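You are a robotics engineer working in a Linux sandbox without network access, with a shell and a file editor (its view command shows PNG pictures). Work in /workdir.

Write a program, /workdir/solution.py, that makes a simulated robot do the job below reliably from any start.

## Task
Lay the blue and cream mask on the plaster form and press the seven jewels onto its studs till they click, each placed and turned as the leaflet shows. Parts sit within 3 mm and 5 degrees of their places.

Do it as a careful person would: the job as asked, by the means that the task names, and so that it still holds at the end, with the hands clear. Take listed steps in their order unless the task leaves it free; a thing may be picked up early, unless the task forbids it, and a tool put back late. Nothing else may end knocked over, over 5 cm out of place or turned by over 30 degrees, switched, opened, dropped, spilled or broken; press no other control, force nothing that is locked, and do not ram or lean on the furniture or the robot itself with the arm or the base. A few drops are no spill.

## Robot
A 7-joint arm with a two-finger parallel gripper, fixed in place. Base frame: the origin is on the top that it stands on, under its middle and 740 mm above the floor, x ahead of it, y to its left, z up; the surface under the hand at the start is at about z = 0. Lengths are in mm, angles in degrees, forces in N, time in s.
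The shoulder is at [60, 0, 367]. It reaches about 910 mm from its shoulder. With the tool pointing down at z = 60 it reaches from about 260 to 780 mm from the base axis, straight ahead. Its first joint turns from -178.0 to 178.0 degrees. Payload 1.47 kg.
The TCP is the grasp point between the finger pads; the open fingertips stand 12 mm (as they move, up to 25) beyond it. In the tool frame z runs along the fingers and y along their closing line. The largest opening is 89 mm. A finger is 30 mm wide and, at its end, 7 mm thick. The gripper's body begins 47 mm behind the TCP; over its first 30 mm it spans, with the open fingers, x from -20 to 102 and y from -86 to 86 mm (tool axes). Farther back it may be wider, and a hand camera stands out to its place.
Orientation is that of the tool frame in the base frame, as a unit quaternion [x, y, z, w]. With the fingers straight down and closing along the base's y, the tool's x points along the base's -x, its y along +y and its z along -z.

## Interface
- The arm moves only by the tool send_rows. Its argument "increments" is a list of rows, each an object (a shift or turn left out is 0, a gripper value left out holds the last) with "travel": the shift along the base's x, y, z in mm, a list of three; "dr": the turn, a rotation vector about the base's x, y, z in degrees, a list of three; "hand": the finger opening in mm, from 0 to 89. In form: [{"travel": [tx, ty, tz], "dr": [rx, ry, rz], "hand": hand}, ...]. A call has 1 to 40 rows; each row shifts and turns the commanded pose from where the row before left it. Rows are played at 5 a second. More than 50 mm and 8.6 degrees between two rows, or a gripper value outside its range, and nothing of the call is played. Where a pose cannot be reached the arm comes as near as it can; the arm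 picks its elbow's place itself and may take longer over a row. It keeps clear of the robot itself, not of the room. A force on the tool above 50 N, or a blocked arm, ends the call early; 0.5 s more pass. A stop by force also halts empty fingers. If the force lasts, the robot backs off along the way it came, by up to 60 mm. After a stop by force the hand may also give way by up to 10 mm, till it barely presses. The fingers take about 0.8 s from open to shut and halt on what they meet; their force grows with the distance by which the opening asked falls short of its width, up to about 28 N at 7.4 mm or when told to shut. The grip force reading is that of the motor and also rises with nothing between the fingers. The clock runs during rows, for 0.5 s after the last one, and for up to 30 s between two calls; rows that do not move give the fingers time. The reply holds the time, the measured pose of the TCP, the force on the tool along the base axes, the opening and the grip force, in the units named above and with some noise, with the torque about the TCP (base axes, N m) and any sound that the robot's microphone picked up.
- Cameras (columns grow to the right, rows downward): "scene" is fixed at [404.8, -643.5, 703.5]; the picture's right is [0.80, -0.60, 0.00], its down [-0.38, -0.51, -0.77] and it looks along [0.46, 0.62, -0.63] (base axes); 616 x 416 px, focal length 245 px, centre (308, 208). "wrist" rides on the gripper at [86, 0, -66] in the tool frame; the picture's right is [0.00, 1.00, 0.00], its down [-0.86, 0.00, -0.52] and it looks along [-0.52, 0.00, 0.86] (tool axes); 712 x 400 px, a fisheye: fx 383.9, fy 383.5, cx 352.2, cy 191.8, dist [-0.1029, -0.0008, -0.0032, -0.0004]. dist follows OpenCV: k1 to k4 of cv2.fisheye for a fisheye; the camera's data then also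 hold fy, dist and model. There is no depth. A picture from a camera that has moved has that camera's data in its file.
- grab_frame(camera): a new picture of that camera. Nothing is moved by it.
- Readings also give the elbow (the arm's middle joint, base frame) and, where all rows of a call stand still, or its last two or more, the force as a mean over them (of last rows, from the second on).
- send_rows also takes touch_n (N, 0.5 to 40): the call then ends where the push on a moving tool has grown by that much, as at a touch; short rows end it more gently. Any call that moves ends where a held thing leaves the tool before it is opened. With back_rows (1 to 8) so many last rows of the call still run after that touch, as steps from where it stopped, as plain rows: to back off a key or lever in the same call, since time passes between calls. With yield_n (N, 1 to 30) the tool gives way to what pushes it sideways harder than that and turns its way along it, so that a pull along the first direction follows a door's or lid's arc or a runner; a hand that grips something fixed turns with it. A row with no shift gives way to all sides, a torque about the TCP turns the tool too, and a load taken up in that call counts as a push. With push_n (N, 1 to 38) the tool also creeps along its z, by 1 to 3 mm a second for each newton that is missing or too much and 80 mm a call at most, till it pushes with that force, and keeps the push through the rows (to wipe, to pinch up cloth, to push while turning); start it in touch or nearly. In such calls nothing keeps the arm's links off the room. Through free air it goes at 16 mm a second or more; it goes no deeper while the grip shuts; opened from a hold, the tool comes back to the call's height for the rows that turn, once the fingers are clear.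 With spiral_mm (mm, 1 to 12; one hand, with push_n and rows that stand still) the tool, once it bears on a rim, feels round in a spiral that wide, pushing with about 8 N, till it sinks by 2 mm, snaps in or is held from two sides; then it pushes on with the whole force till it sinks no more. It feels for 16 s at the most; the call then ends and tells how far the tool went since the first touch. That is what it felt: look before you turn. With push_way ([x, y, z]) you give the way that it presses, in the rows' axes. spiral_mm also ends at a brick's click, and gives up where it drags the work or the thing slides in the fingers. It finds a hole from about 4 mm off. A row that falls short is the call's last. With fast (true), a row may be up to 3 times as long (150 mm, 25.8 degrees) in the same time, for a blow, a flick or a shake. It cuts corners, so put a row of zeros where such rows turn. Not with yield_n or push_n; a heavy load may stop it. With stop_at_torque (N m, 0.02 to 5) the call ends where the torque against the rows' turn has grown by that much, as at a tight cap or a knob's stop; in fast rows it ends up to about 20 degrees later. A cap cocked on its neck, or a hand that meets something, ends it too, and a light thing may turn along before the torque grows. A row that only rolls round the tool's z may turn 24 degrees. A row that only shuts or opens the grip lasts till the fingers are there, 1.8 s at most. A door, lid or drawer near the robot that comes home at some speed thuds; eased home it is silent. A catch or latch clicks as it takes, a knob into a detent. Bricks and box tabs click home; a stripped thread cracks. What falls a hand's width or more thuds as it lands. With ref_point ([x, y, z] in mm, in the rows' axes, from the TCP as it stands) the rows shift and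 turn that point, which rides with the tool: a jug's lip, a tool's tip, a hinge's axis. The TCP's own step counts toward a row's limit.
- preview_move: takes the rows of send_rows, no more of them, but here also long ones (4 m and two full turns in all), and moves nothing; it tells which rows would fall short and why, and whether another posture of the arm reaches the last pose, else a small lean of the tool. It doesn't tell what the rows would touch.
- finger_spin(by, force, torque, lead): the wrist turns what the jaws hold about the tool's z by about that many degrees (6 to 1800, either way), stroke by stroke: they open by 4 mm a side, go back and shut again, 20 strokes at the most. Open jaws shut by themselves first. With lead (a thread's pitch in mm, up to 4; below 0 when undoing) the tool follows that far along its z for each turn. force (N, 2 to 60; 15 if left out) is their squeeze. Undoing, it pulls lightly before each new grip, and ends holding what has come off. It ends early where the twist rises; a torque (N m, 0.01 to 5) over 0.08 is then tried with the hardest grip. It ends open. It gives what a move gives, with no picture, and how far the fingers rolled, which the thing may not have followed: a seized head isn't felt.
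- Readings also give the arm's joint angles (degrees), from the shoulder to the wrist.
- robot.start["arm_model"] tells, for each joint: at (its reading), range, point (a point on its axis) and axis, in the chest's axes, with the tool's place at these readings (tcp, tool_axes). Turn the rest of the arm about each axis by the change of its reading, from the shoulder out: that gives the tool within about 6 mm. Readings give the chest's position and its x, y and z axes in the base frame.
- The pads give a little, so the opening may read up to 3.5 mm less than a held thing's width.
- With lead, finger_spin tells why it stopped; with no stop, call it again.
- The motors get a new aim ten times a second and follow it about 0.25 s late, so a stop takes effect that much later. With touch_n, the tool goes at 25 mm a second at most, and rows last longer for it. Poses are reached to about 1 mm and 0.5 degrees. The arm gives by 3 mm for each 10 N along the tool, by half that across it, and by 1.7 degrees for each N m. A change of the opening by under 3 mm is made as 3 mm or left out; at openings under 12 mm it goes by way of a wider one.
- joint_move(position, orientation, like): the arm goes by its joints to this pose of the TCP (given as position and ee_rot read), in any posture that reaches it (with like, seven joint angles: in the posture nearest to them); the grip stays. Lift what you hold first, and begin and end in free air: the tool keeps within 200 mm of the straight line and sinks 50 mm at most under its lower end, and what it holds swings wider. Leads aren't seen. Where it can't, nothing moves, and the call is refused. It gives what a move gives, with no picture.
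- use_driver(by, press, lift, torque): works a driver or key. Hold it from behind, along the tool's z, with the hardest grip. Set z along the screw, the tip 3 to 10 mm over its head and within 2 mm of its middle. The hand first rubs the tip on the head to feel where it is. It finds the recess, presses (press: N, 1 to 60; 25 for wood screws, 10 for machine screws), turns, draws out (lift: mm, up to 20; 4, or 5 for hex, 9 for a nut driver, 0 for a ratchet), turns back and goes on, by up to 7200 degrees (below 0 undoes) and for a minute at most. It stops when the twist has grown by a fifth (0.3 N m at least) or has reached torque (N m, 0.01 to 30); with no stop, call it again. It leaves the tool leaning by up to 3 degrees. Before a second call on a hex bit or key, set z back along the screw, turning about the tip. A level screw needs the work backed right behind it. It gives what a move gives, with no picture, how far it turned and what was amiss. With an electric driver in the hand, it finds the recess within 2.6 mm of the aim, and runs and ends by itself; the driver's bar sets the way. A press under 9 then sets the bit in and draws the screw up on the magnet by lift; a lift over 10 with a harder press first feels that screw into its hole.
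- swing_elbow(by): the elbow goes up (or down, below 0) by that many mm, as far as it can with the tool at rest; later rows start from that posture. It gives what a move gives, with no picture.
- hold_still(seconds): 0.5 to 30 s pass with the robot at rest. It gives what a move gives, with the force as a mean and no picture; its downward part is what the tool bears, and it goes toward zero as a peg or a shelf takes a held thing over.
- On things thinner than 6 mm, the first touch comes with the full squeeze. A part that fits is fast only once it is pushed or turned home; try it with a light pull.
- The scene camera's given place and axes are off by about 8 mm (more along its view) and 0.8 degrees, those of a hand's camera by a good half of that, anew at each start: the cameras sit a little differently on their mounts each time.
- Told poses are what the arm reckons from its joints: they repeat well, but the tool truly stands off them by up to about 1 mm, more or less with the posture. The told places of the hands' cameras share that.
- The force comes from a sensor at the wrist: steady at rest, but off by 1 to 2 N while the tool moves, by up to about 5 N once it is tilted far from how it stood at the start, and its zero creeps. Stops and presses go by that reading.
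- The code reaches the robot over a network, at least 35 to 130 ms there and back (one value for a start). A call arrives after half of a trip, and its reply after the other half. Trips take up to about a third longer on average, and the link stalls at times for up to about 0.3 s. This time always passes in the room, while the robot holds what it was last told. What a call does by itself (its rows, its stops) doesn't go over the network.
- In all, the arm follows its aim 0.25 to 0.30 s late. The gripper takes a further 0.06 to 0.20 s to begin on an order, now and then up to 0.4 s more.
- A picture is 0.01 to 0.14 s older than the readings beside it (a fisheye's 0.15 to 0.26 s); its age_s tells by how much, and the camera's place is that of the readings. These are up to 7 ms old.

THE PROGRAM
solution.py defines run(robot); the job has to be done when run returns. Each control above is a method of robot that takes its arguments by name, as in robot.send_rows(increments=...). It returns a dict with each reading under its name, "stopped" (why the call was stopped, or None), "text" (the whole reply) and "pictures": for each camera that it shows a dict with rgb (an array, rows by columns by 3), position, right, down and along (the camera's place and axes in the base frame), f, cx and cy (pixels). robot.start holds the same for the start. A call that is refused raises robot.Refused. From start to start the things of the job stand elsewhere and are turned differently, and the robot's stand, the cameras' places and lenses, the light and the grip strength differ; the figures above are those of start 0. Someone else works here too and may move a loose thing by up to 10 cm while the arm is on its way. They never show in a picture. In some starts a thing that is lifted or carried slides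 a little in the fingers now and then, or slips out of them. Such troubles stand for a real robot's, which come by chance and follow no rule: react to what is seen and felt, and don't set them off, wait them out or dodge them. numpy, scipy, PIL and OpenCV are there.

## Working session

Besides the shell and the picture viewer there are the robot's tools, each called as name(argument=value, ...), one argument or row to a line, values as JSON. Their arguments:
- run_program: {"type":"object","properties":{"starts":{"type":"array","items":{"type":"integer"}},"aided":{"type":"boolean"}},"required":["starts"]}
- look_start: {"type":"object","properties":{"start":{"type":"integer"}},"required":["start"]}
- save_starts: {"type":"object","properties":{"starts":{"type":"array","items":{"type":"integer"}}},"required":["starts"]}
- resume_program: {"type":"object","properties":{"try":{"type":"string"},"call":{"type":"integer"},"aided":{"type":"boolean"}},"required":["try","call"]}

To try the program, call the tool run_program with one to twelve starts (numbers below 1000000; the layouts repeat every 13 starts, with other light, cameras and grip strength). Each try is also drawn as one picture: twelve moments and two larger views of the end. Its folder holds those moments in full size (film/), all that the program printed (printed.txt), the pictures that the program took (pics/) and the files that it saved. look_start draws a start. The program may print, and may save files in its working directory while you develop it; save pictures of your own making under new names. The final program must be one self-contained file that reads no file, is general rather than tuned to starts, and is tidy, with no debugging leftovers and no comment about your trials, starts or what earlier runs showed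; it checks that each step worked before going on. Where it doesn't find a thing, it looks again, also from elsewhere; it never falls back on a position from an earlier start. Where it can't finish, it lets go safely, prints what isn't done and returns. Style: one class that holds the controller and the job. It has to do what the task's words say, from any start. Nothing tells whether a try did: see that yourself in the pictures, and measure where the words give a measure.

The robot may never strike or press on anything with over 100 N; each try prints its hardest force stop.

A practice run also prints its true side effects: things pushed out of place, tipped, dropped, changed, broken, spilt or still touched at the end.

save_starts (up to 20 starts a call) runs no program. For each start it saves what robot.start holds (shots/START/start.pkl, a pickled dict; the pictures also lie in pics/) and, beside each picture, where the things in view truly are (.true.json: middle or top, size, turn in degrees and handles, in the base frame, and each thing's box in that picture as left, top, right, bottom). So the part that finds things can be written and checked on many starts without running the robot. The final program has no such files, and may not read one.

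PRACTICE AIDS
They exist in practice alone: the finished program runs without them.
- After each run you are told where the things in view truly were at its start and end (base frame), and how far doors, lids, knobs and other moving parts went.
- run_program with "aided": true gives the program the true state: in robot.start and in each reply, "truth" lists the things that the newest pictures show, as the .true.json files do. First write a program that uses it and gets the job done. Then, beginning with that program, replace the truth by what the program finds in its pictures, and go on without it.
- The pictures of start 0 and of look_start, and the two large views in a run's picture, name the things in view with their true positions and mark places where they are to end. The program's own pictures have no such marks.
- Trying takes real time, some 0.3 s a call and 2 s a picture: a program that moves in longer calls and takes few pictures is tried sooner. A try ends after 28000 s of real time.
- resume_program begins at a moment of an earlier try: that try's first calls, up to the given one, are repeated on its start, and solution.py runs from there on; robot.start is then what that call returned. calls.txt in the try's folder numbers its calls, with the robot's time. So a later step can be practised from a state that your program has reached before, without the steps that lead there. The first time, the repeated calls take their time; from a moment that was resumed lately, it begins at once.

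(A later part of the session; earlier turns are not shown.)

run_program(
  starts=[3],
  aided=true,
)

```text
start 3: the program ran to its end; ended at 685 s after 431 calls; force stops 0; side effects: none; picture: runs/018_start3/film.png
truly, at the start (base frame, mm): plaster face form middle [596.0, -157.0, 37.0], turned -85.0 degrees; blue and cream mask middle [820.0, -333.0, 32.0], turned -23.0 degrees; red teardrop jewel middle [287.0, -305.0, 16.0], turned 122.0 degrees; green pointed jewel middle [497.0, -242.0, 16.0], turned 6.0 degrees; green pointed jewel middle [359.0, -243.0, 16.0], turned 61.0 degrees; purple round jewel middle [467.0, -172.0, 16.0], turned -20.0 degrees; purple round jewel middle [370.0, -381.0, 16.0], turned -9.0 degrees; orange square jewel middle [208.0, -303.0, 16.0], turned -112.0 degrees; orange square jewel middle [260.0, -381.0, 16.0], turned -56.0 degrees; jewel project board middle [576.0, -284.0, 5.0], turned -177.0 degrees
truly, at the end (base frame, mm): plaster face form middle [596.0, -158.0, 37.0], turned -85.0 degrees; blue and cream mask middle [598.0, -158.0, 46.0], turned -85.0 degrees; red teardrop jewel middle [624.0, -156.0, 67.0], turned -85.0 degrees; green pointed jewel middle [619.0, -195.0, 64.0], turned -88.0 degrees; green pointed jewel middle [613.0, -117.0, 64.0], turned 95.0 degrees; purple round jewel middle [620.0, -233.0, 51.0], turned -89.0 degrees; purple round jewel middle [606.0, -80.0, 51.0], turned -37.0 degrees; orange square jewel middle [562.0, -107.0, 61.0], turned -86.0 degrees; orange square jewel middle [571.0, -214.0, 61.0], turned 4.0 degrees; jewel project board middle [576.0, -284.0, 5.0], turned -177.0 degrees; jewel leaflet middle [538.0, -566.0, 133.0], turned -178.0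 degrees
sk moved [ 0.1 -0.6  0.1] [-0.  -0.1  0.2] 0.69
[210|49] slide 0.3 [ 0. -1.] 0.26 0.27 ['[ 0.3  0.3 22.7] y-3 t0'] ['[ 0.2 -0.1 22.7] y-2 t0']
[221] press True [-0.2 -0.2 -3.3] F[-0.  0.  0.] -> [-0.1 -0.5 -1.8] F[0. 1. 5.] [ 0.7 -0.3  0. ] click at 28
[230|51] find_mask [ 596.9 -158.4   23.7] yaw -85.2 tilt 0.4 rel seat [0.2 0.4 1.3] [-0.7 -0.3 -0.5]
[242|52] take True want 17.0 got 16.7
[251|54] measure_mask moved [ 0.3 -0.1 -0.1] [ 0.1 -0.1 -0. ] 0.69
[251|54] slide 0.0 [0. 0.] 0.18 0.18 ['[-1.5 -0.6 22.1] y-180 t0'] ['[-0.8 -0.7 21.4] y-180 t0']
[260] press True [ 0.2 -0.8 -1.8] F[-0.  0.  0.] -> [-5.5 -0.7  3.5] F[-1.  1.  6.] [-0.   0.1 -0.2] click at 19
[269|56] find_mask [ 596.8 -158.6   23.8] yaw -85.2 tilt 0.4 rel seat [-0.5  0.4 -0.1] [-0.4 -0.3 -0. ]
[281|57] take True want 19.0 got 18.7
[290|59] measure_mask moved [ 1.1  0.8 -0. ] [ 0.  0. -0.] 0.60
[290|59] slide 0.5 [-1. -1.] 0.16 0.16 ['[-3.3 -0.2 20. ] y-3 t0'] ['[-4.4 -1.1 19.6] y-3 t0']
[301] press True [-0.6 -0.1 -1.5] F[-1.  1.  0.] -> [-1.2  0.1  2.7] F[-1.  0.  5.] [ 0.2 -0.   0.1] click at 28
[310|61] find_mask [ 596.8 -158.5   23.8] yaw -85.4 tilt 0.5 rel seat [-1.6 -0.5 -0.2] [-0.4 -0.3 -0.3]
[322|62] take True want 19.0 got 18.7
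[331|64] measure_mask moved [ 0.7 -0.7 -0.2] [ 0.1 -0.1 -0.1] 0.72
[331|64] slide 0.3 [1. 0.] 0.12 0.12 ['[ 2.6 -0.5 20.7] y48 t0'] ['[ 2.3 -0.6 21.4] y49 t1']
[342] press True [-1.2 -0.5  0.4] F[-1.  2.  2.] -> [-4.5 -0.3  7.6] F[-1.  1.  5.] [ 0.7  0.7 -0.4] click at 28
[348|65] elbow_astray 120 [ 45.  39. -51. 122.  -2.  24.  81.]
[351|66] find_mask [ 596.9 -158.4   23.3] yaw -85.2 tilt 0.5 rel seat [-1.1  1.1 -0.6] [-0.3 -0.1  0.3]
[363|67] take True want 16.0 got 16.3
[372|69] measure_mask moved [ 0.5  1.  -0.2] [ 0.1 -0.1 -0.1] 0.67
[372|69] slide 0.7 [-2. -1.] 0.36 0.40 ['[ 2.3  0.1 20.6] y-0 t0'] ['[ 2.2  0.  20.4] y1 t0']
[383] press True [ 0.5  0.2 -4.6] F[-1.  0. -0.] -> [ 1.7 -1.   2.2] F[-0. -1.  4.] [-0.4  0.7  0.2] click at 28
[392|71] find_mask [ 597.4 -158.2   23.9] yaw -85.3 tilt 0.3 rel seat [-0.9 -0.3  0.4] [ 0.2 -0.3 -0. ]
[404|72] take True want 16.0 got 16.3
[413|74] measure_mask moved [ 0.5  0.5 -0.2] [ 0.  -0.1 -0.1] 0.63
[413|74] slide 0.0 [0. 0.] 0.21 0.21 ['[ 3.8  0.6 21.1] y-90 t0'] ['[ 4.   0.2 20.5] y-90 t0']
[422] press True [ 0.2 -1.5  0.4] F[-2.  2.  3.] -> [-0.2 -5.6  6.2] F[ 0. -0.  3.] [0.2 0.4 0.3] click at 19
[431|76] find_mask [ 597.3 -158.3   22.3] yaw -85.3 tilt 0.1 rel seat [-0.7 -0.3 -1.7] [-0.6 -0.5 -0.1]
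DONE
```

View /workdir/runs/018_start3/film.png

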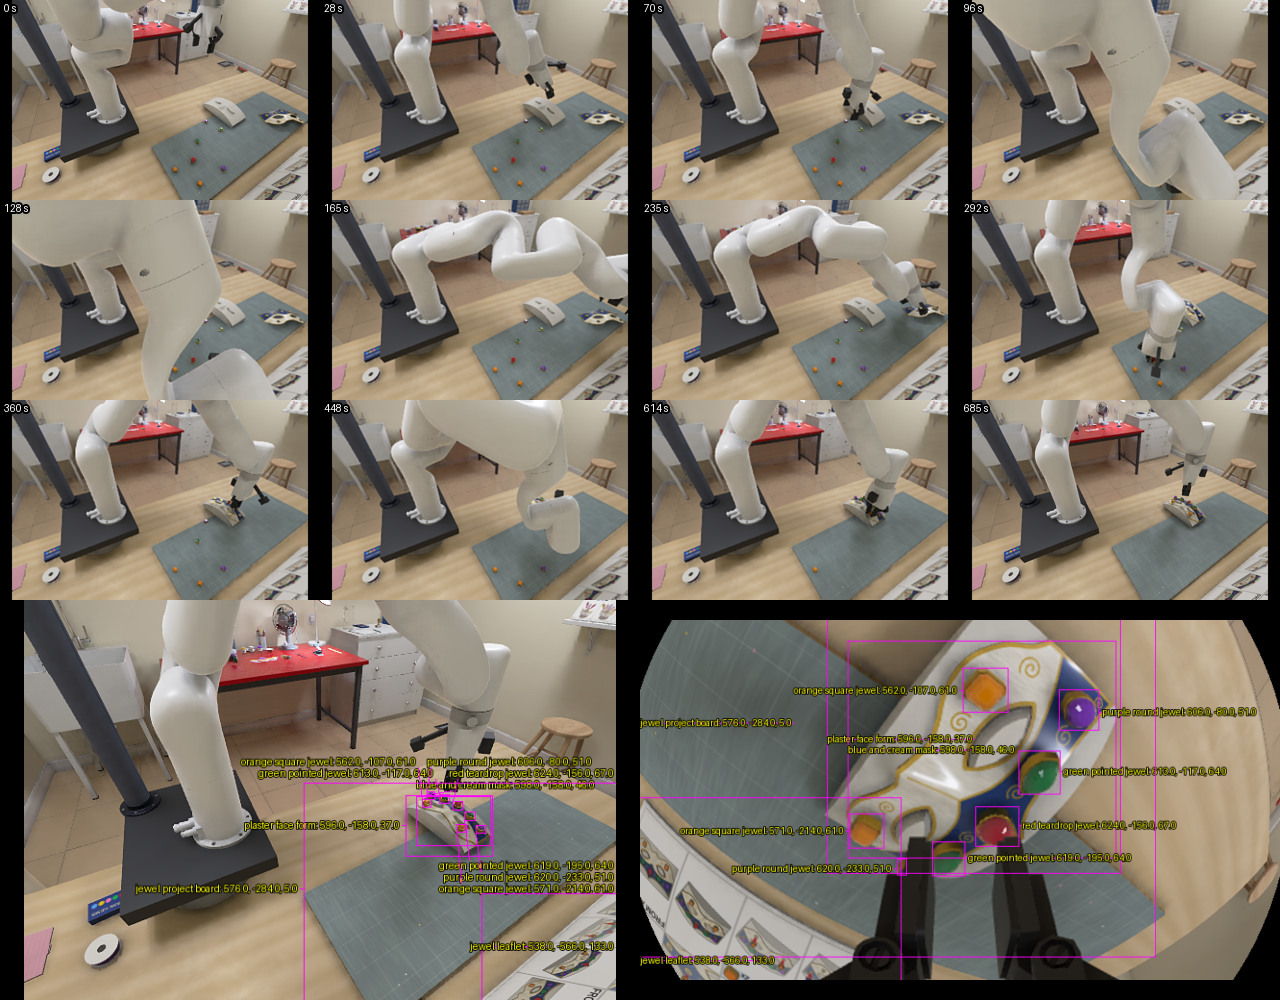

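```bash
cd /workdir && head -36 runs/018_start3/printed.txt
```

```text
[2|1] elbow_astray 197 [ -91.   42.  105.  120.  -41.   77. -150.]
[4|1] straighten 
[7|2] elbow_astray 142 [-22. -60. -27. 161. -39.  48.  29.]
[9|2] straighten 
[27|8] find_form [ 595.1 -157.8    9.5] yaw -84.8 tilt 0.1
[36|11] identify green [ 496.5 -242.4    7.8] yaw 7.8 tilt 0.5 share 0.75 views 3
[39|12] elbow_astray 119 [ -76.   49.   43.  108.  -12.   56. -126.]
[45|14] identify purple [ 466.  -172.9    8.3] yaw -2.0 tilt 1.1 share 0.63 views 3
[54|17] identify green [ 358.5 -243.5    8.1] yaw 60.7 tilt 0.1 share 0.76 views 3
[63|20] identify red [ 290.2 -303.     8.3] yaw 121.2 tilt 0.5 share 0.65 views 3
[66|21] elbow_astray 102 [  8.  28. -48. 146. -15.  29. 129.]
[72|23] identify orange [ 207.4 -303.     8.4] yaw 69.1 tilt 0.5 share 0.72 views 3
[81|26] identify orange [ 259.7 -381.3    8.2] yaw 31.7 tilt 0.1 share 0.72 views 3
[84|27] elbow_astray 136 [ 10.  51. -48. 115.  11.  39. 103.]
[86|27] straighten 
[92|29] identify purple [ 369.6 -380.7    8.4] yaw 2.9 tilt 0.3 share 0.65 views 3
[98|31] elbow_astray 221 [ -24.   65.   17.   77. -122.   49.  134.]
[100|31] straighten 
[103|32] find_mask [ 819.5 -332.6    8.8] yaw -23.2 tilt 0.2 rel seat [194.2 206.2 -13.9] [ 0.1  0.1 61.7]
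[103|32] plan_mask (np.float64(0.0), 77.5, np.float64(6.0))
[106|33] measure_mask NONE
[116|36] measure_mask NONE
[116|36] find_mask [ 879.7 -310.3    9.4] yaw -22.4 tilt 0.4 rel seat [177.4 268.2 -13.2] [-0.3  0.1 62.4]
[116|36] plan_mask (np.float64(20.0), 77.5, np.float64(11.0))
[116|36] elbow_astray 254 [ -31.   65.   26.   81. -129.   54.  132.]
[118|36] straighten 
[121|37] measure_mask moved [-0.  -0.7 -0.2] [ 0.  -0.   0.1] 0.95
[126|37] take True want 77.5 got 76.8
[133|38] measure_mask moved [ 1.9 -0.1 -0.9] [0.4 0.1 0.2] 0.92
[141|38] elbow_astray 115 [ 48.  49. -46. 116. -13.  32. 108.]
[150|41] find_mask [ 597.1 -157.7   23.1] yaw -84.9 tilt 0.4 rel seat [ 0.1  0.4 -0.1] [-0.3 -0.3 -0.1]
[162|42] take True want 20.9 got 20.7
[171|44] measure_mask moved [ 0.3  0.5 -0. ] [0.1 0.  0.1] 0.86
[171|44] slide 0.6 [ 0. -2.] 0.10 0.14 ['[ 2.8  0.7 20.6] y-105 t0'] ['[ 3.2  1.6 20.7] y-104 t0']
[180] press True [ 0.1 -0.7 -2.1] F[-1.  1.  0.] -> [-0.2 -1.2 -0.6] F[-1.  0.  5.] [-0.2  0.4  0.2] click at 19
[189|46] find_mask [ 597.2 -157.7   21.9] yaw -85.0 tilt 0.2 rel seat [-0.6 -0.1 -1.4] [-0.1 -0.  -0.2]
```

```bash
cd /workdir && wc -l src/*.py && cat src/p0_head.py src/p1_init.py src/p2_arm.py
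```

```text
  358 src/p0_head.py
   16 src/p1_init.py
  205 src/p2_arm.py
  152 src/p3_camera.py
  191 src/p4_survey.py
  154 src/p5_jewels.py
  110 src/p6_mask.py
  198 src/p7_set.py
 1384 total
"""Lay the mask on the plaster form and press the seven jewels onto its studs.

Lengths are in mm, angles in degrees, forces in N. Poses are 4x4 matrices in the
base frame. The form's and the mask's frames have x along the arch, y toward the
brow and their origin under the middle. A jewel's frame has its origin in the
mouth of its socket and z toward the stone.
"""
from types import SimpleNamespace

import cv2
import numpy as np
from scipy import ndimage
from scipy.interpolate import CubicSpline
from scipy.optimize import least_squares, minimize
from scipy.spatial.transform import Rotation

X, Y, Z = np.eye(3)

# The robot.
SHOULDER = np.array([60.0, 0.0, 0.0])
LENS = np.array([86.0, 0.0, -66.0])
SIGHT = np.array([-0.5173, 0.0, 0.8558])
STAND_PLATE = ((-135, -130, 62), (138, 208, 101))
STAND_POSTS = ((60, 0, 68, 420), (0, 0, 115, 65), (-115, 168, 45, 1200))
WIDE_OPEN = 89.0
OVERLOOK, HOVER = 470.0, 40.0

# The board, the leaflet, the form and the mask.
BOARD_HALF = np.array([400.0, 130.0])
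BOARD_TOP = 9.0
LEAFLET_HALF, LEAFLET_TOP, LEAFLET_LEAN = 210.0, 265.0, 27.0
ARCH_RADIUS = 150.0
FORM_HALF = np.array([95.0, 53.0])
FORM_TOP = 46.0
FORM_EYE, EYE_HALF, EYE_SLANT, EYE_HEIGHT, NOSE_HEIGHT = np.array([39.0, -6.3]), (21.0, 10.0), 10.0, 8.0, 9.0
MASK_HALF, MASK_TOP, MASK_END = (95.0, 47.0), 35.4, 92.3
MASK_SEAT = np.array([0.0, 1.6, 13.7])
CHEEK, CHEEK_WIDTH, CHEEK_FREE = (52.0, -7.0), 77.5, 80.3
BOSS_RADIUS, STUD_RADIUS, STUD_HEIGHT = 6.3, 2.0, 4.7
BOSSES = np.array([[0, 23, 36.3], [39, 18, 33.35], [-39, 18, 33.35], [77, 15, 20.5],
                   [-77, 15, 20.5], [54, -32, 30.0], [-54, -32, 30.0]])
# Right-hand edges of the gold lines: x, y, the side the gold is on, the colour beside it.
MASK_LINES = (
    ((2, 8, 15, 24, 40, 60, 76, 90), (41.5, 36.4, 32.4, 29.9, 28.8, 29.8, 32.6, 37.9), 1, "blue"),
    ((3, 10, 20, 32, 50, 70, 90), (-0.3, 4.7, 8.1, 9.5, 8.1, 3.4, -3.0), -1, "blue"),
    ((20, 30, 40, 52, 64, 75, 84, 90), (-34.4, -38.1, -42.6, -44.5, -41.6, -32.9, -20.9, -15.3), -1, "cream"),
    ((17, 24, 33, 43, 53, 61), (-7.4, -0.6, 3.8, 5.1, 3.2, -1.0), -1, "cream"),
    ((18, 26, 35, 45, 53, 61), (-15.7, -19.7, -21.2, -19.9, -16.1, -8.8), 1, "cream"))

# The jewels: rings (share of the outline, height) of the gold cup and of the stone.
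CUP_RINGS = ((1.0, 0.0), (1.0, 7.8), (0.92, 8.1))
STONE_RINGS = ((0.92, 8.1), (0.83, 10.6), (0.66, 12.6), (0.45, 14.0))
JEWEL_HEIGHT, JEWEL_MIDDLE = 14.0, np.array([0.0, 0.0, 6.0])
UPRIGHT, ROUGH, CUP_MIDDLE = 12.0, 8.0, 4.0
JEWEL_PLAY, STUD_PLAY = 12.0, 5.0
SWING = (-55.0, 35.0)
PRESSES = (10, 19, 28, 38)
SAME_AFTER = {"red": 360, "green": 180, "purple": 0, "orange": 90}
# The leaflet's steps: which jewel goes on which boss, with its axes along the mask's.
LEAFLET = (("red", 0), ("green", 1), ("green", 2), ("purple", 3), ("purple", 4),
           ("orange", 5), ("orange", 6))

# How firmly a fit holds on to its guess: pixels for each mm of shift and degree of turn.
LOOSE = np.full(6, 0.01)
LEVEL = np.array([0.01, 0.01, 1.0, 1.0, 1.0, 0.01])
MOUNT_FIRM = np.array([0.1, 0.1, 0.05, 0.8, 0.8, 0.8])

# Each colour is a run of tints (log red/green, log blue/green), with the plaster as white.
BOARD_TINT = np.array([-0.11, 0.0, 0.03])
TINTS = {"board": ((-0.12, 0.04), (-0.1, -0.02)), "pale": ((0.0, 0.0), (0.02, -0.05)),
         "wood": ((0.08, -0.15), (0.2, -0.36)), "blue": ((-0.18, 0.32), (-0.7, 0.75)),
         "gold": ((0.16, -0.62), (0.3, -1.3)), "orange": ((0.44, -0.6), (0.52, -2.0)),
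         "red": ((0.55, 0.0), (2.0, 1.0)), "green": ((-0.4, -0.3), (-2.0, -0.5)),
         "purple": ((0.24, 0.36), (1.0, 1.5))}


class Unfinished(Exception):
    """A step that cannot be done."""


def unit(v):
    v = np.asarray(v, float)
    return v / (np.linalg.norm(v, axis=-1, keepdims=True) + 1e-12)


def turn(axis, degrees):
    """Rotation matrix, or a stack of them, about an axis."""
    return Rotation.from_rotvec(unit(axis) * np.radians(degrees)[..., None]).as_matrix()


def turn_vector(matrix):
    return np.degrees(Rotation.from_matrix(matrix).as_rotvec())


def frame(rotation=np.eye(3), origin=(0, 0, 0)):
    rotation, origin = np.asarray(rotation, float), np.asarray(origin, float)
    pose = np.zeros(np.broadcast_shapes(rotation.shape[:-2], origin.shape[:-1]) + (4, 4))
    pose[..., :3, :3], pose[..., :3, 3], pose[..., 3, 3] = rotation, origin, 1
    return pose


def inverse(pose):
    return np.linalg.inv(pose)


def place(pose, points):
    """Points of a frame (or of each of a stack of frames) in the frame above it."""
    points = np.asarray(points, float)
    if pose.ndim == 2 or points.ndim == 1:
        return (points @ np.swapaxes(pose[..., :3, :3], -1, -2)) + pose[..., :3, 3]
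    return points @ np.swapaxes(pose[..., :3, :3], -1, -2) + pose[..., None, :3, 3]


def shifted(pose, shift):
    return frame(pose[..., :3, :3], pose[..., :3, 3] + shift)


def nudged(pose, step, pivot=(0, 0, 0)):
    """The pose after a shift and a turn (six numbers, base axes) about its point pivot."""
    step = np.asarray(step, float)
    rotation = Rotation.from_rotvec(np.radians(step[..., 3:])).as_matrix() @ pose[:3, :3]
    return frame(rotation, place(pose, pivot) + step[..., :3] - rotation @ np.asarray(pivot, float))


def levelled(pose, height):
    """The pose set level at a height."""
    return frame(turn(Z, azimuth(pose[:3, 0])), [*pose[:2, 3], height])


def gap_between(a, b):
    """Distance and angle between two poses."""
    return (np.linalg.norm(a[:3, 3] - b[:3, 3]),
            np.linalg.norm(turn_vector(a[:3, :3] @ b[:3, :3].T)))


def azimuth(v):
    return np.degrees(np.arctan2(v[..., 1], v[..., 0]))


def tilt_of(pose):
    return np.degrees(np.arccos(np.clip(pose[..., 2, 2], -1, 1)))


def wrapped(degrees, period=360):
    return (degrees + period / 2) % period - period / 2


def hand_turn(heading, dip=0.0):
    """Fingers down with the camera toward heading; dip lowers the camera's side."""
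    heading, dip = np.broadcast_arrays(np.asarray(heading, float), np.asarray(dip, float))
    return turn(Z, heading) @ np.diag([1.0, -1.0, -1.0]) @ turn(Y, -dip)


def lattice(*axes):
    return np.stack(np.meshgrid(*axes, indexing="ij"), -1).reshape(-1, len(axes)).astype(float)


def box_distance(points, low, high):
    beyond = np.maximum(np.subtract(low, points), points - np.asarray(high))
    return np.linalg.norm(np.maximum(beyond, 0), axis=-1) + np.minimum(beyond.max(-1), 0)


def arch(x):
    return np.sqrt(ARCH_RADIUS ** 2 - np.minimum(np.square(x), 1e4)) - ARCH_RADIUS


def form_distance(points):
    """Distance from points of the form's frame to the form, its eyes and its nose."""
    x, y, z = np.abs(points[..., 0]), points[..., 1], points[..., 2]
    above = z - FORM_TOP - arch(x)
    u, v = np.moveaxis((np.stack([x, y], -1) - FORM_EYE) @ turn(Z, EYE_SLANT)[:2, :2], -1, 0)
    eyes = (np.abs(v) - EYE_HALF[1] * (1 - (u / EYE_HALF[0]) ** 2)) / np.hypot(1, u / EYE_HALF[0])
    return np.min([np.max([x - FORM_HALF[0], np.abs(y) - FORM_HALF[1], above], 0), np.maximum(eyes, above - EYE_HEIGHT),
                   np.max([x - 10, np.abs(y + 26) - 27, above - NOSE_HEIGHT], 0)], 0)


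def mask_distance(points):
    """Distance from points of the mask's frame to the mask, its nose and its bosses."""
    x, y, z = np.abs(points[..., 0]), points[..., 1], points[..., 2]
    above = z - MASK_TOP - arch(x)
    parts = [np.max([x - MASK_HALF[0], np.abs(y) - MASK_HALF[1], above], 0),
             np.max([x - 12, np.abs(y + 18) - 18, above - NOSE_HEIGHT], 0)]
    for boss in BOSSES[BOSSES[:, 0] >= 0]:
        aside = np.hypot(x - boss[0], y - boss[1])
        parts += [np.maximum(aside - BOSS_RADIUS, z - boss[2]), np.maximum(aside - STUD_RADIUS, z - boss[2] - STUD_HEIGHT)]
    return np.min(parts, 0)


def jewel_distance(points, kind):
    """Distance from points of a jewel's frame to the prism round it."""
    ways = turn(Z, np.arange(0, 360, 22.5))[:, :2, 0].T
    aside = (points[..., :2] @ ways - (outline(kind) @ ways).max(0)).max(-1)
    return np.maximum(aside, np.abs(points[..., 2] - JEWEL_HEIGHT / 2) - JEWEL_HEIGHT / 2)


def fingertip(opening):
    """How far the fingertips stand beyond the TCP; they swing on 55 mm links."""
    return np.sqrt(55 ** 2 - (opening / 2 - 9) ** 2) - 30


def hand_shape(opening):
    """Points on the hand in the tool frame, and the room each of them needs."""
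    half, tip, spread = opening / 2, fingertip(opening), 0.37 * (opening - 30)
    pads = lattice(np.linspace(-15, 15, 7), (half, half + 7), tip - np.array([0, 5, 10, 18, 28]))
    ribs = lattice((-9, 0, 9), (half + 11,), tip - np.array([16, 26]))
    links = np.vstack([lattice((-15, 15), (y,), (z,)) for y, z in np.linspace(
        (half + 18, tip - 38), (62 + spread, -50 - spread), 4)])
    body = np.vstack([lattice((back, 0, front), np.linspace(-side, side, 5), (z,)) for z, back, front, side in (
        (-47, -22, 30, 50), (-80, -28, 33, 50), (-115, -33, 36, 48), (-155, -38, 38, 55),
        (-200, -38, 38, 38), (-250, -42, 42, 42))])
    fittings = np.vstack([lattice((-55,), (-17, 17), (-76, -98, -120)),
                          lattice((70, 86, 102), (-16, 16), (-58, -80, -100))])
    fingers = np.vstack([pads, ribs, links])
    room = np.r_[np.zeros(len(pads)), np.ones(len(ribs)), np.full(len(links), 3.0)]
    return (np.vstack([fingers, fingers * [1, -1, 1], body, fittings]),
            np.r_[room, room, np.full(len(body) + len(fittings), 6.0)])


def outline(kind):
    """A jewel's outline from above, anticlockwise."""
    if kind == "orange":
        corner = np.array([[8, 5.5], [5.5, 8]])
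        return np.vstack([corner, corner[::-1] * [-1, 1], -corner, corner[::-1] * [1, -1]])
    if kind == "green":
        along = np.linspace(1, -1, 15)[:-1]
        side = np.c_[14 * along, 8.5 * (1 - along ** 2)]
        return np.vstack([side, -side])
    if kind == "red":
        start = np.arccos(10.5 / 19.5)
        angles = np.pi / 2 + np.linspace(start, 2 * np.pi - start, 19)
        return np.vstack([[0, 19.5], 10.5 * np.c_[np.cos(angles), np.sin(angles)]])
    angles = np.radians(np.arange(0, 360, 15))
    return 9.5 * np.c_[np.cos(angles), np.sin(angles)]


def pinches(kind):
    """For hand headings round a jewel: the width held, the middle of the contacts and their skew."""
    headings, edge = np.arange(0, 360, 7.5), outline(kind)
    along = edge @ turn(Z, headings)[:, :2, 1].T
    near, far = (weights.T @ edge / weights.sum(0)[:, None] for weights in (np.exp(4 * along), np.exp(-4 * along)))
    return headings, np.ptp(along, axis=0), (near + far) / 2, np.abs(wrapped(azimuth(near - far) - headings - 90))


def pinch_poses(rotations, contacts, widths, aside, depth):
    """Tool poses whose pads meet the contacts that far aside of their middle and behind their tips."""
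    on_pad = np.c_[aside, 0 * aside, fingertip(widths) - depth]
    return frame(rotations, contacts - np.einsum("nij,nj->ni", rotations, on_pad))


def jewel_corners(kind):
    edge = outline(kind)
    return np.vstack([np.c_[edge * share, np.full(len(edge), z)] for share, z in CUP_RINGS + STONE_RINGS[1:]])


def jewel_skin(kind, spacing):
    """Patches of a jewel's surface: their middles, their areas as vectors, and which are stone."""
    edge = outline(kind)
    edge = np.vstack([np.linspace(a, b, int(np.linalg.norm(b - a) / spacing + 0.5) or 1, endpoint=False)
                      for a, b in zip(edge, np.roll(edge, -1, 0))])
    profile = np.array([(0.3, 0.0), *CUP_RINGS, *STONE_RINGS[1:], (0.0, JEWEL_HEIGHT)])
    rings = np.vstack([np.linspace(a, b, int(np.hypot(*(b - a) * [9, 1]) / spacing) + 1, endpoint=False)
                       for a, b in zip(profile, profile[1:])] + [profile[-1]])
    net = np.array([np.c_[edge * share, np.full(len(edge), z)] for share, z in rings])
    onward = np.roll(net, -1, 1)
    middles = ((net + onward)[1:] + (net + onward)[:-1]).reshape(-1, 3) / 4
    areas = np.cross(onward[1:] - net[:-1], net[1:] - onward[:-1]).reshape(-1, 3) / 2
    return middles, areas, middles[:, 2] > CUP_RINGS[-1][1]
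< truncated lines 300-335 >
...201)
    tints, away = np.stack(np.meshgrid(steps, steps), -1), []
    for first, last in np.array(list(TINTS.values())):
        along = np.clip((tints - first) @ (last - first) / np.sum((last - first) ** 2), 0, 1)
        away.append(np.linalg.norm(tints - first - along[..., None] * (last - first), axis=-1))
    share = np.exp(-np.array(away) / (0.015 + 0.04 * np.minimum(np.linalg.norm(tints, axis=-1), 0.7)))
    return dict(zip(TINTS, np.float32(share / share.sum(0))))


def silhouette(corners, eye, spacing):
    """Points along the outline of a convex body as seen from eye, and their ways onward."""
    sight = corners - eye
    ahead = unit(sight.mean(0))
    right = unit(np.cross(ahead, [0.3, 0.9, 0.1]))
    flat = np.c_[sight @ right, sight @ np.cross(ahead, right)] / (sight @ ahead)[:, None]
    ring = corners[cv2.convexHull(np.float32(1000 * flat), returnPoints=False)[:, 0]]
    sides = np.roll(ring, -1, 0) - ring
    ends = np.cumsum(np.linalg.norm(sides, axis=1))
    marks = np.arange(spacing / 2, ends[-1], spacing)
    side = np.searchsorted(ends, marks)
    return ring[side] + sides[side] - unit(sides[side]) * (ends[side] - marks)[:, None], sides[side]


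def form_edges(eye):
    corners = lattice(np.linspace(-1, 1, 39) * FORM_HALF[0], (-FORM_HALF[1], FORM_HALF[1]), (0, 1))
    corners[:, 2] *= FORM_TOP + arch(corners[:, 0])
    return (*silhouette(corners, eye, 3.0), None)


def board_edges(eye):
    corners = lattice(*(np.array([-half, half]) for half in BOARD_HALF), (BOARD_TOP,))
    return (*silhouette(corners, eye, 10.0), None)


def mask_corners():
    corners = lattice(np.linspace(-1, 1, 9) * MASK_HALF[0], (-MASK_HALF[1], 0, MASK_HALF[1]), (0,))
    return corners + (MASK_TOP - 4 + arch(corners[:, :1])) * Z


def mask_edges(eye):
    """The mask's gold edges that face the eye, each run with the gold on its left."""
    beside, runs = {"blue": (1.0, 0.0, -0.5), "cream": (0.2, 0.0, -1.0)}, []
    for xs, ys, side, colour in MASK_LINES:
        x, line = np.arange(xs[0], xs[-1] + 0.1, 2.0), CubicSpline(xs, ys)
        runs.append((np.c_[x, line(x), MASK_TOP + arch(x)], side * np.c_[x ** 0, line(x, 1), -x / ARCH_RADIUS], colour))
    y = np.arange(0, 27, 2.0)
    runs.append((np.c_[0 * y + MASK_END, y, 0 * y + MASK_TOP + arch(MASK_END)], np.outer(y ** 0, -Y), "blue"))
    runs += [(points * [-1, 1, 1], onward * [1, -1, -1], colour) for points, onward, colour in runs]
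    runs = [(points[shown], onward[shown], colour) for points, onward, colour in runs
            for shown in [(unit(eye - points) * unit(points * [1, 0, 0] + ARCH_RADIUS * Z)).sum(1) > 0.3]]
    spokes = turn(Z, np.arange(0, 360, 15.0)) @ X
    for boss in BOSSES:
        far = spokes[spokes @ unit((boss - eye) * [1, 1, 0]) > 0.1]
        runs.append((boss + BOSS_RADIUS * far, np.cross(Z, far), "blue" if boss[1] > 0 else "cream"))
    return (np.vstack([run[0] for run in runs]), np.vstack([run[1] for run in runs]),
            np.vstack([np.tile(beside[run[2]], (len(run[0]), 1)) for run in runs]))


class MaskJeweller:
    """Finds the parts with the hand camera, lays the mask and sets the jewels."""

    def __init__(self, robot):
        self.robot = robot
        model, chest = robot.start["arm_model"], np.array(robot.start["chest position"], float)
        self.arm = SimpleNamespace(
            zero=np.array(model["at"], float), points=np.array(model["point"]) + chest, axes=unit(model["axis"]),
            tool=frame(np.transpose(model["tool_axes"]), np.array(model["tcp"]) + chest))
        self.board = self.leaflet = self.form = self.mask = self.load = None
        self.loose, self.set = [], []
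        self.mount, self.calibrated, self.white, self.overview = np.eye(4), False, None, []
        self.chart, self.pace, self.clicked, self.asked = colour_chart(), 35.0, False, WIDE_OPEN
        self.note(robot.start)

    # ------------------------------------------------------------------ the arm's geometry

    def chain(self, joints):
        """Tool poses, joint points and joint axes for a stack of joint angles."""
        model = self.arm
        rotation, shift = np.tile(np.eye(3), (len(joints), 1, 1)), np.zeros((len(joints), 3))
        points, axes = [], []
        for angle, point, axis in zip((joints - model.zero).T, model.points, model.axes):
            points.append(rotation @ point + shift)
            axes.append(rotation @ axis)
            rotation = rotation @ turn(axis, angle)
            shift = points[-1] - rotation @ point
        return frame(rotation, shift) @ model.tool, np.stack(points, 1), np.stack(axes, 1)

    def postures(self, poses):
        """Elbow-up joint angles for a stack of tool poses, and which of them can be taken."""
        joints = np.tile([0.0, 20, 0, 110, 0, 50, 0], (len(poses), 1))
        joints[:, 0] = azimuth(poses[:, :3, 3] - 250 * poses[:, :3, 2] - SHOULDER)
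        across = np.einsum("nij,ni->nj", self.chain(joints)[0][:, :3, :3], poses[:, :3, 0])
        joints[:, 6] = azimuth(across)
        for count in range(28):
            tool, points, axes = self.chain(joints)
            miss = np.c_[(poses[:, :3, 3] - tool[:, :3, 3]) / 300,
                         np.radians(turn_vector(poses[:, :3, :3] @ np.swapaxes(tool[:, :3, :3], 1, 2)))]
            slopes = np.concatenate([np.cross(axes, tool[:, None, :3, 3] - points) / 300, axes], 2)
            rest = -np.radians(joints) * [0, 0, 0.4, 0, 0.15, 0, 0] * (count < 20)
            wanted = miss - np.einsum("nji,nj->ni", slopes, rest)
            normal = np.swapaxes(slopes, 1, 2) @ slopes + 1e-3 * np.eye(6)
            step = np.degrees(rest + (slopes @ np.linalg.solve(normal, wanted[..., None]))[..., 0])
            joints += step * np.minimum(1, 20 / (np.abs(step).max(1, keepdims=True) + 1e-9))
            joints[:, :6] = np.clip(joints[:, :6], [-170, -100, -90, 22, -150, -80], [170, 110, 90, 176, 150, 150])
        joints[:, 6] = wrapped(joints[:, 6])
        return joints, (np.linalg.norm(miss, axis=1) < 2e-3) & (np.abs(joints[:, 6]) < 163)

    # ------------------------------------------------------------------ room to move

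    def distance(self, points, ignore=()):
        """Distance from points to the table and the known things on it."""
        reach = np.minimum(points[..., 2], box_distance(points, *STAND_PLATE) - 4)
        for x, y, radius, top in STAND_POSTS:
            aside = np.hypot(points[..., 0] - x, points[..., 1] - y) - radius
            reach = np.minimum(reach, np.maximum(aside, points[..., 2] - top))
        if self.board is not None:
            local = place(inverse(self.board), points)
            reach = np.minimum(reach, box_distance(local, (*-BOARD_HALF, -50), (*BOARD_HALF, BOARD_TOP)))
        if self.leaflet is None:
            reach = np.minimum(reach, points[..., 2] - LEAFLET_TOP)
        else:
            x, y, z = np.moveaxis(place(inverse(self.leaflet.pose), points), -1, 0)
            lean = np.radians(LEAFLET_LEAN)
            front = z * np.sin(lean) - y * np.cos(lean)
            reach = np.minimum(reach, np.max([front, np.abs(x) - self.leaflet.half, z - LEAFLET_TOP - 10], 0) - 5)
        for name, pose, shape in (("form", self.form, form_distance), ("mask", self.mask, mask_distance)):
            if pose is not None and name not in ignore:
                reach = np.minimum(reach, shape(place(inverse(pose), points)))
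        for jewel in self.loose + self.set:
            near = np.abs(points - jewel.pose[:3, 3]).max(-1) < 110
            if near.any() and not any(jewel is other for other in ignore):
                local = place(inverse(jewel.pose), points[near])
                reach[near] = np.minimum(reach[near], jewel_distance(local, jewel.kind or "red") - jewel.doubt)
        return reach

    def clearance(self, poses, opening, ignore=(), joints=None):
        """Least spare room of the hand, and with joints of the forearm too, at each pose."""
        points, room = hand_shape(opening)
        spare = (self.distance(place(poses, points), ignore) - room).min(-1)
        if joints is not None:
            _, pivots, axes = self.chain(joints)
            forearm = pivots[:, None, 5] - axes[:, None, 4] * np.array([0, 70, 140, 210, 280])[:, None]
            spare = np.minimum(spare, self.distance(forearm, ignore).min(-1) - 62)
        return spare

    def workable(self, poses, opening, spare, ignore=()):
        """Which of the poses the arm can take with that much spare room."""
        joints, fine = self.postures(poses)
        return fine & (self.clearance(poses, opening, ignore, joints) >= spare)

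    def room_to_reach(self, grasps, openings, spare, ignore=()):
        """Spare room of the hand on its way in to each grasp; -inf where there is too little or no reach."""
        room = np.full(len(grasps), np.inf)
        for back, opening in [(0, opening) for opening in openings] + [(back, max(openings)) for back in (12, 25)]:
            left = room >= spare
            room[left] = np.minimum(room[left], self.clearance(grasps[left] @ frame(origin=-back * Z), opening, ignore))
        for back in (-3, HOVER):
            left = np.flatnonzero(room >= spare)
            if len(left):
                poses = grasps[left] @ frame(origin=-back * Z)
                room[left[~self.workable(poses, max(openings), spare + min(back, 4) - 1, ignore)]] = -np.inf
        return np.where(room >= spare, room, -np.inf)

    # ------------------------------------------------------------------ moving

    def note(self, reply):
        self.reply = reply
        self.tool = frame(Rotation.from_quat(reply["ee_rot"]).as_matrix(), reply["position"])
        self.joints = np.array(reply["joint angles"], float)
        self.opening = reply["gripper_width"]
        self.clicked |= any(word in str(reply.get("heard")) for word in ("snap", "click"))
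        return reply

    def rows_through(self, poses, stride, swing=8.0):
        """Rows from where the tool stands through the poses."""
        rows, last = [], self.tool
        for pose in poses:
            shift, spin = pose[:3, 3] - last[:3, 3], turn_vector(pose[:3, :3] @ last[:3, :3].T)
            count = int(np.ceil(max(np.linalg.norm(shift) / stride, np.linalg.norm(spin) / swing, 1e-9)))
            rows += [{"travel": (shift / count).tolist(), "dr": (spin / count).tolist()}] * count
            last = pose
        return rows

    def play(self, rows, **options):
        """Send rows; false if they were stopped."""
        for first in range(0, len(rows), 40):
            if self.note(self.robot.send_rows(increments=rows[first:first + 40], **options))["stopped"]:
                return False
        return True

    def glide(self, pose, stride=20.0, **options):
        """Go straight to a pose; false if the move was stopped."""
        return self.play(self.rows_through([pose], stride), **options)

    def settle_at(self, pose):
        """Take out what is left of the way to a pose close by."""
        for _ in range(3):
            off, askew = gap_between(self.tool, pose)
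            if off < 0.25 and askew < 0.25:
                break
            self.glide(pose, 5.0)

    def grip(self, opening):
        self.asked = float(opening)
        self.note(self.robot.send_rows(increments=[{"hand": self.asked}]))
        self.note(self.robot.hold_still(seconds=0.5))

    def route(self, goal):
        """Tool poses along a free way to the goal, or None."""
        ends = np.array([self.tool, goal])
        for height in (0, 110, 160, 220, 290, 350):
            raised = shifted(ends, np.maximum(height - ends[:, 2, 3], 0)[:, None] * Z)
            outward = (raised[:, :3, 3] - SHOULDER) * [1, 1, 0]
            span = np.linalg.norm(outward, axis=1, keepdims=True)
            if height > 200:
                raised = shifted(raised, unit(outward) * (np.clip(span, 300, 520) - span))
            (first, last), fine = self.postures(raised)
            if not fine[1]:
                continue
            if not fine[0]:
                first = self.joints
            probe = self.chain(np.linspace(first, last, 21))[0]
            steps = np.array([gap_between(a, b) for a, b in zip(probe, probe[1:])]).max(0) * 20
            joints = np.linspace(first, last, 2 + int(max(steps[0] / self.pace, steps[1] / 7.8)))
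            path = self.chain(joints)[0]
            ramps = [shifted(end, np.linspace(0, 1, 9)[:, None] * (top - end)[:3, 3]) for end, top in zip(ends, raised)]
            at_ends = self.room_with_load(ends)
            if (all(self.room_with_load(ramp).min() >= min(here - 0.5, 4) for ramp, here in zip(ramps, at_ends))
                    and self.room_with_load(path, joints).min() >= min(at_ends.min() - 0.5 if height == 0 else 12, 12)):
                return [raised[0], *path[1:-1], raised[1], goal]
        return None

    def room_with_load(self, poses, joints=None):
        spare = self.clearance(poses, self.opening, joints=joints)
        if self.load is not None:
            spare = np.minimum(spare, self.distance(place(poses, self.load)).min(-1))
        return spare

    def travel(self, goal, exact=True):
        """Go to a pose in free air by a free way; false if it was not reached."""
        for _ in range(2):
            if self.elbow_astray() > 130:
                self.straighten()
            path = self.route(goal)
            if path is None:
                return False
            rows = self.rows_through(path, self.pace + 2, 8.4)
            if not self.play(rows):
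                return False
            off, askew = gap_between(self.tool, goal)
            if off < 4 and askew < 2:
                if exact:
                    self.settle_at(goal)
                return True
            self.straighten()
        return False

    def elbow_astray(self):
        """How far the elbow stands from where the elbow-up posture would have it."""
        elbows = self.chain(np.array([self.joints, self.postures(self.tool[None])[0][0]]))[1][:, 3]
        return np.linalg.norm(elbows[0] - elbows[1])

    def straighten(self):
        """Bring the arm into its elbow-up posture, well above the table."""
        here = self.tool[:3, 3]
        outward = (here - SHOULDER) * [1, 1, 0]
        spot = SHOULDER + unit(outward) * np.clip(np.linalg.norm(outward), 330, 430) + max(here[2], 300) * Z
        self.play(self.rows_through([shifted(self.tool, max(200 - here[2], 0) * Z),
                                     frame(self.tool[:3, :3], spot)], self.pace))
        side = np.clip(wrapped(azimuth(self.tool[:3, 0]) - azimuth(outward)), -120, 120)
        pose = frame(hand_turn(azimuth(outward) + side), spot)
        try:
            self.note(self.robot.joint_move(
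                position=spot.tolist(), orientation=Rotation.from_matrix(pose[:3, :3]).as_quat().tolist(),
                like=self.postures(pose[None])[0][0].tolist()))
        except self.robot.Refused:
            pass
```

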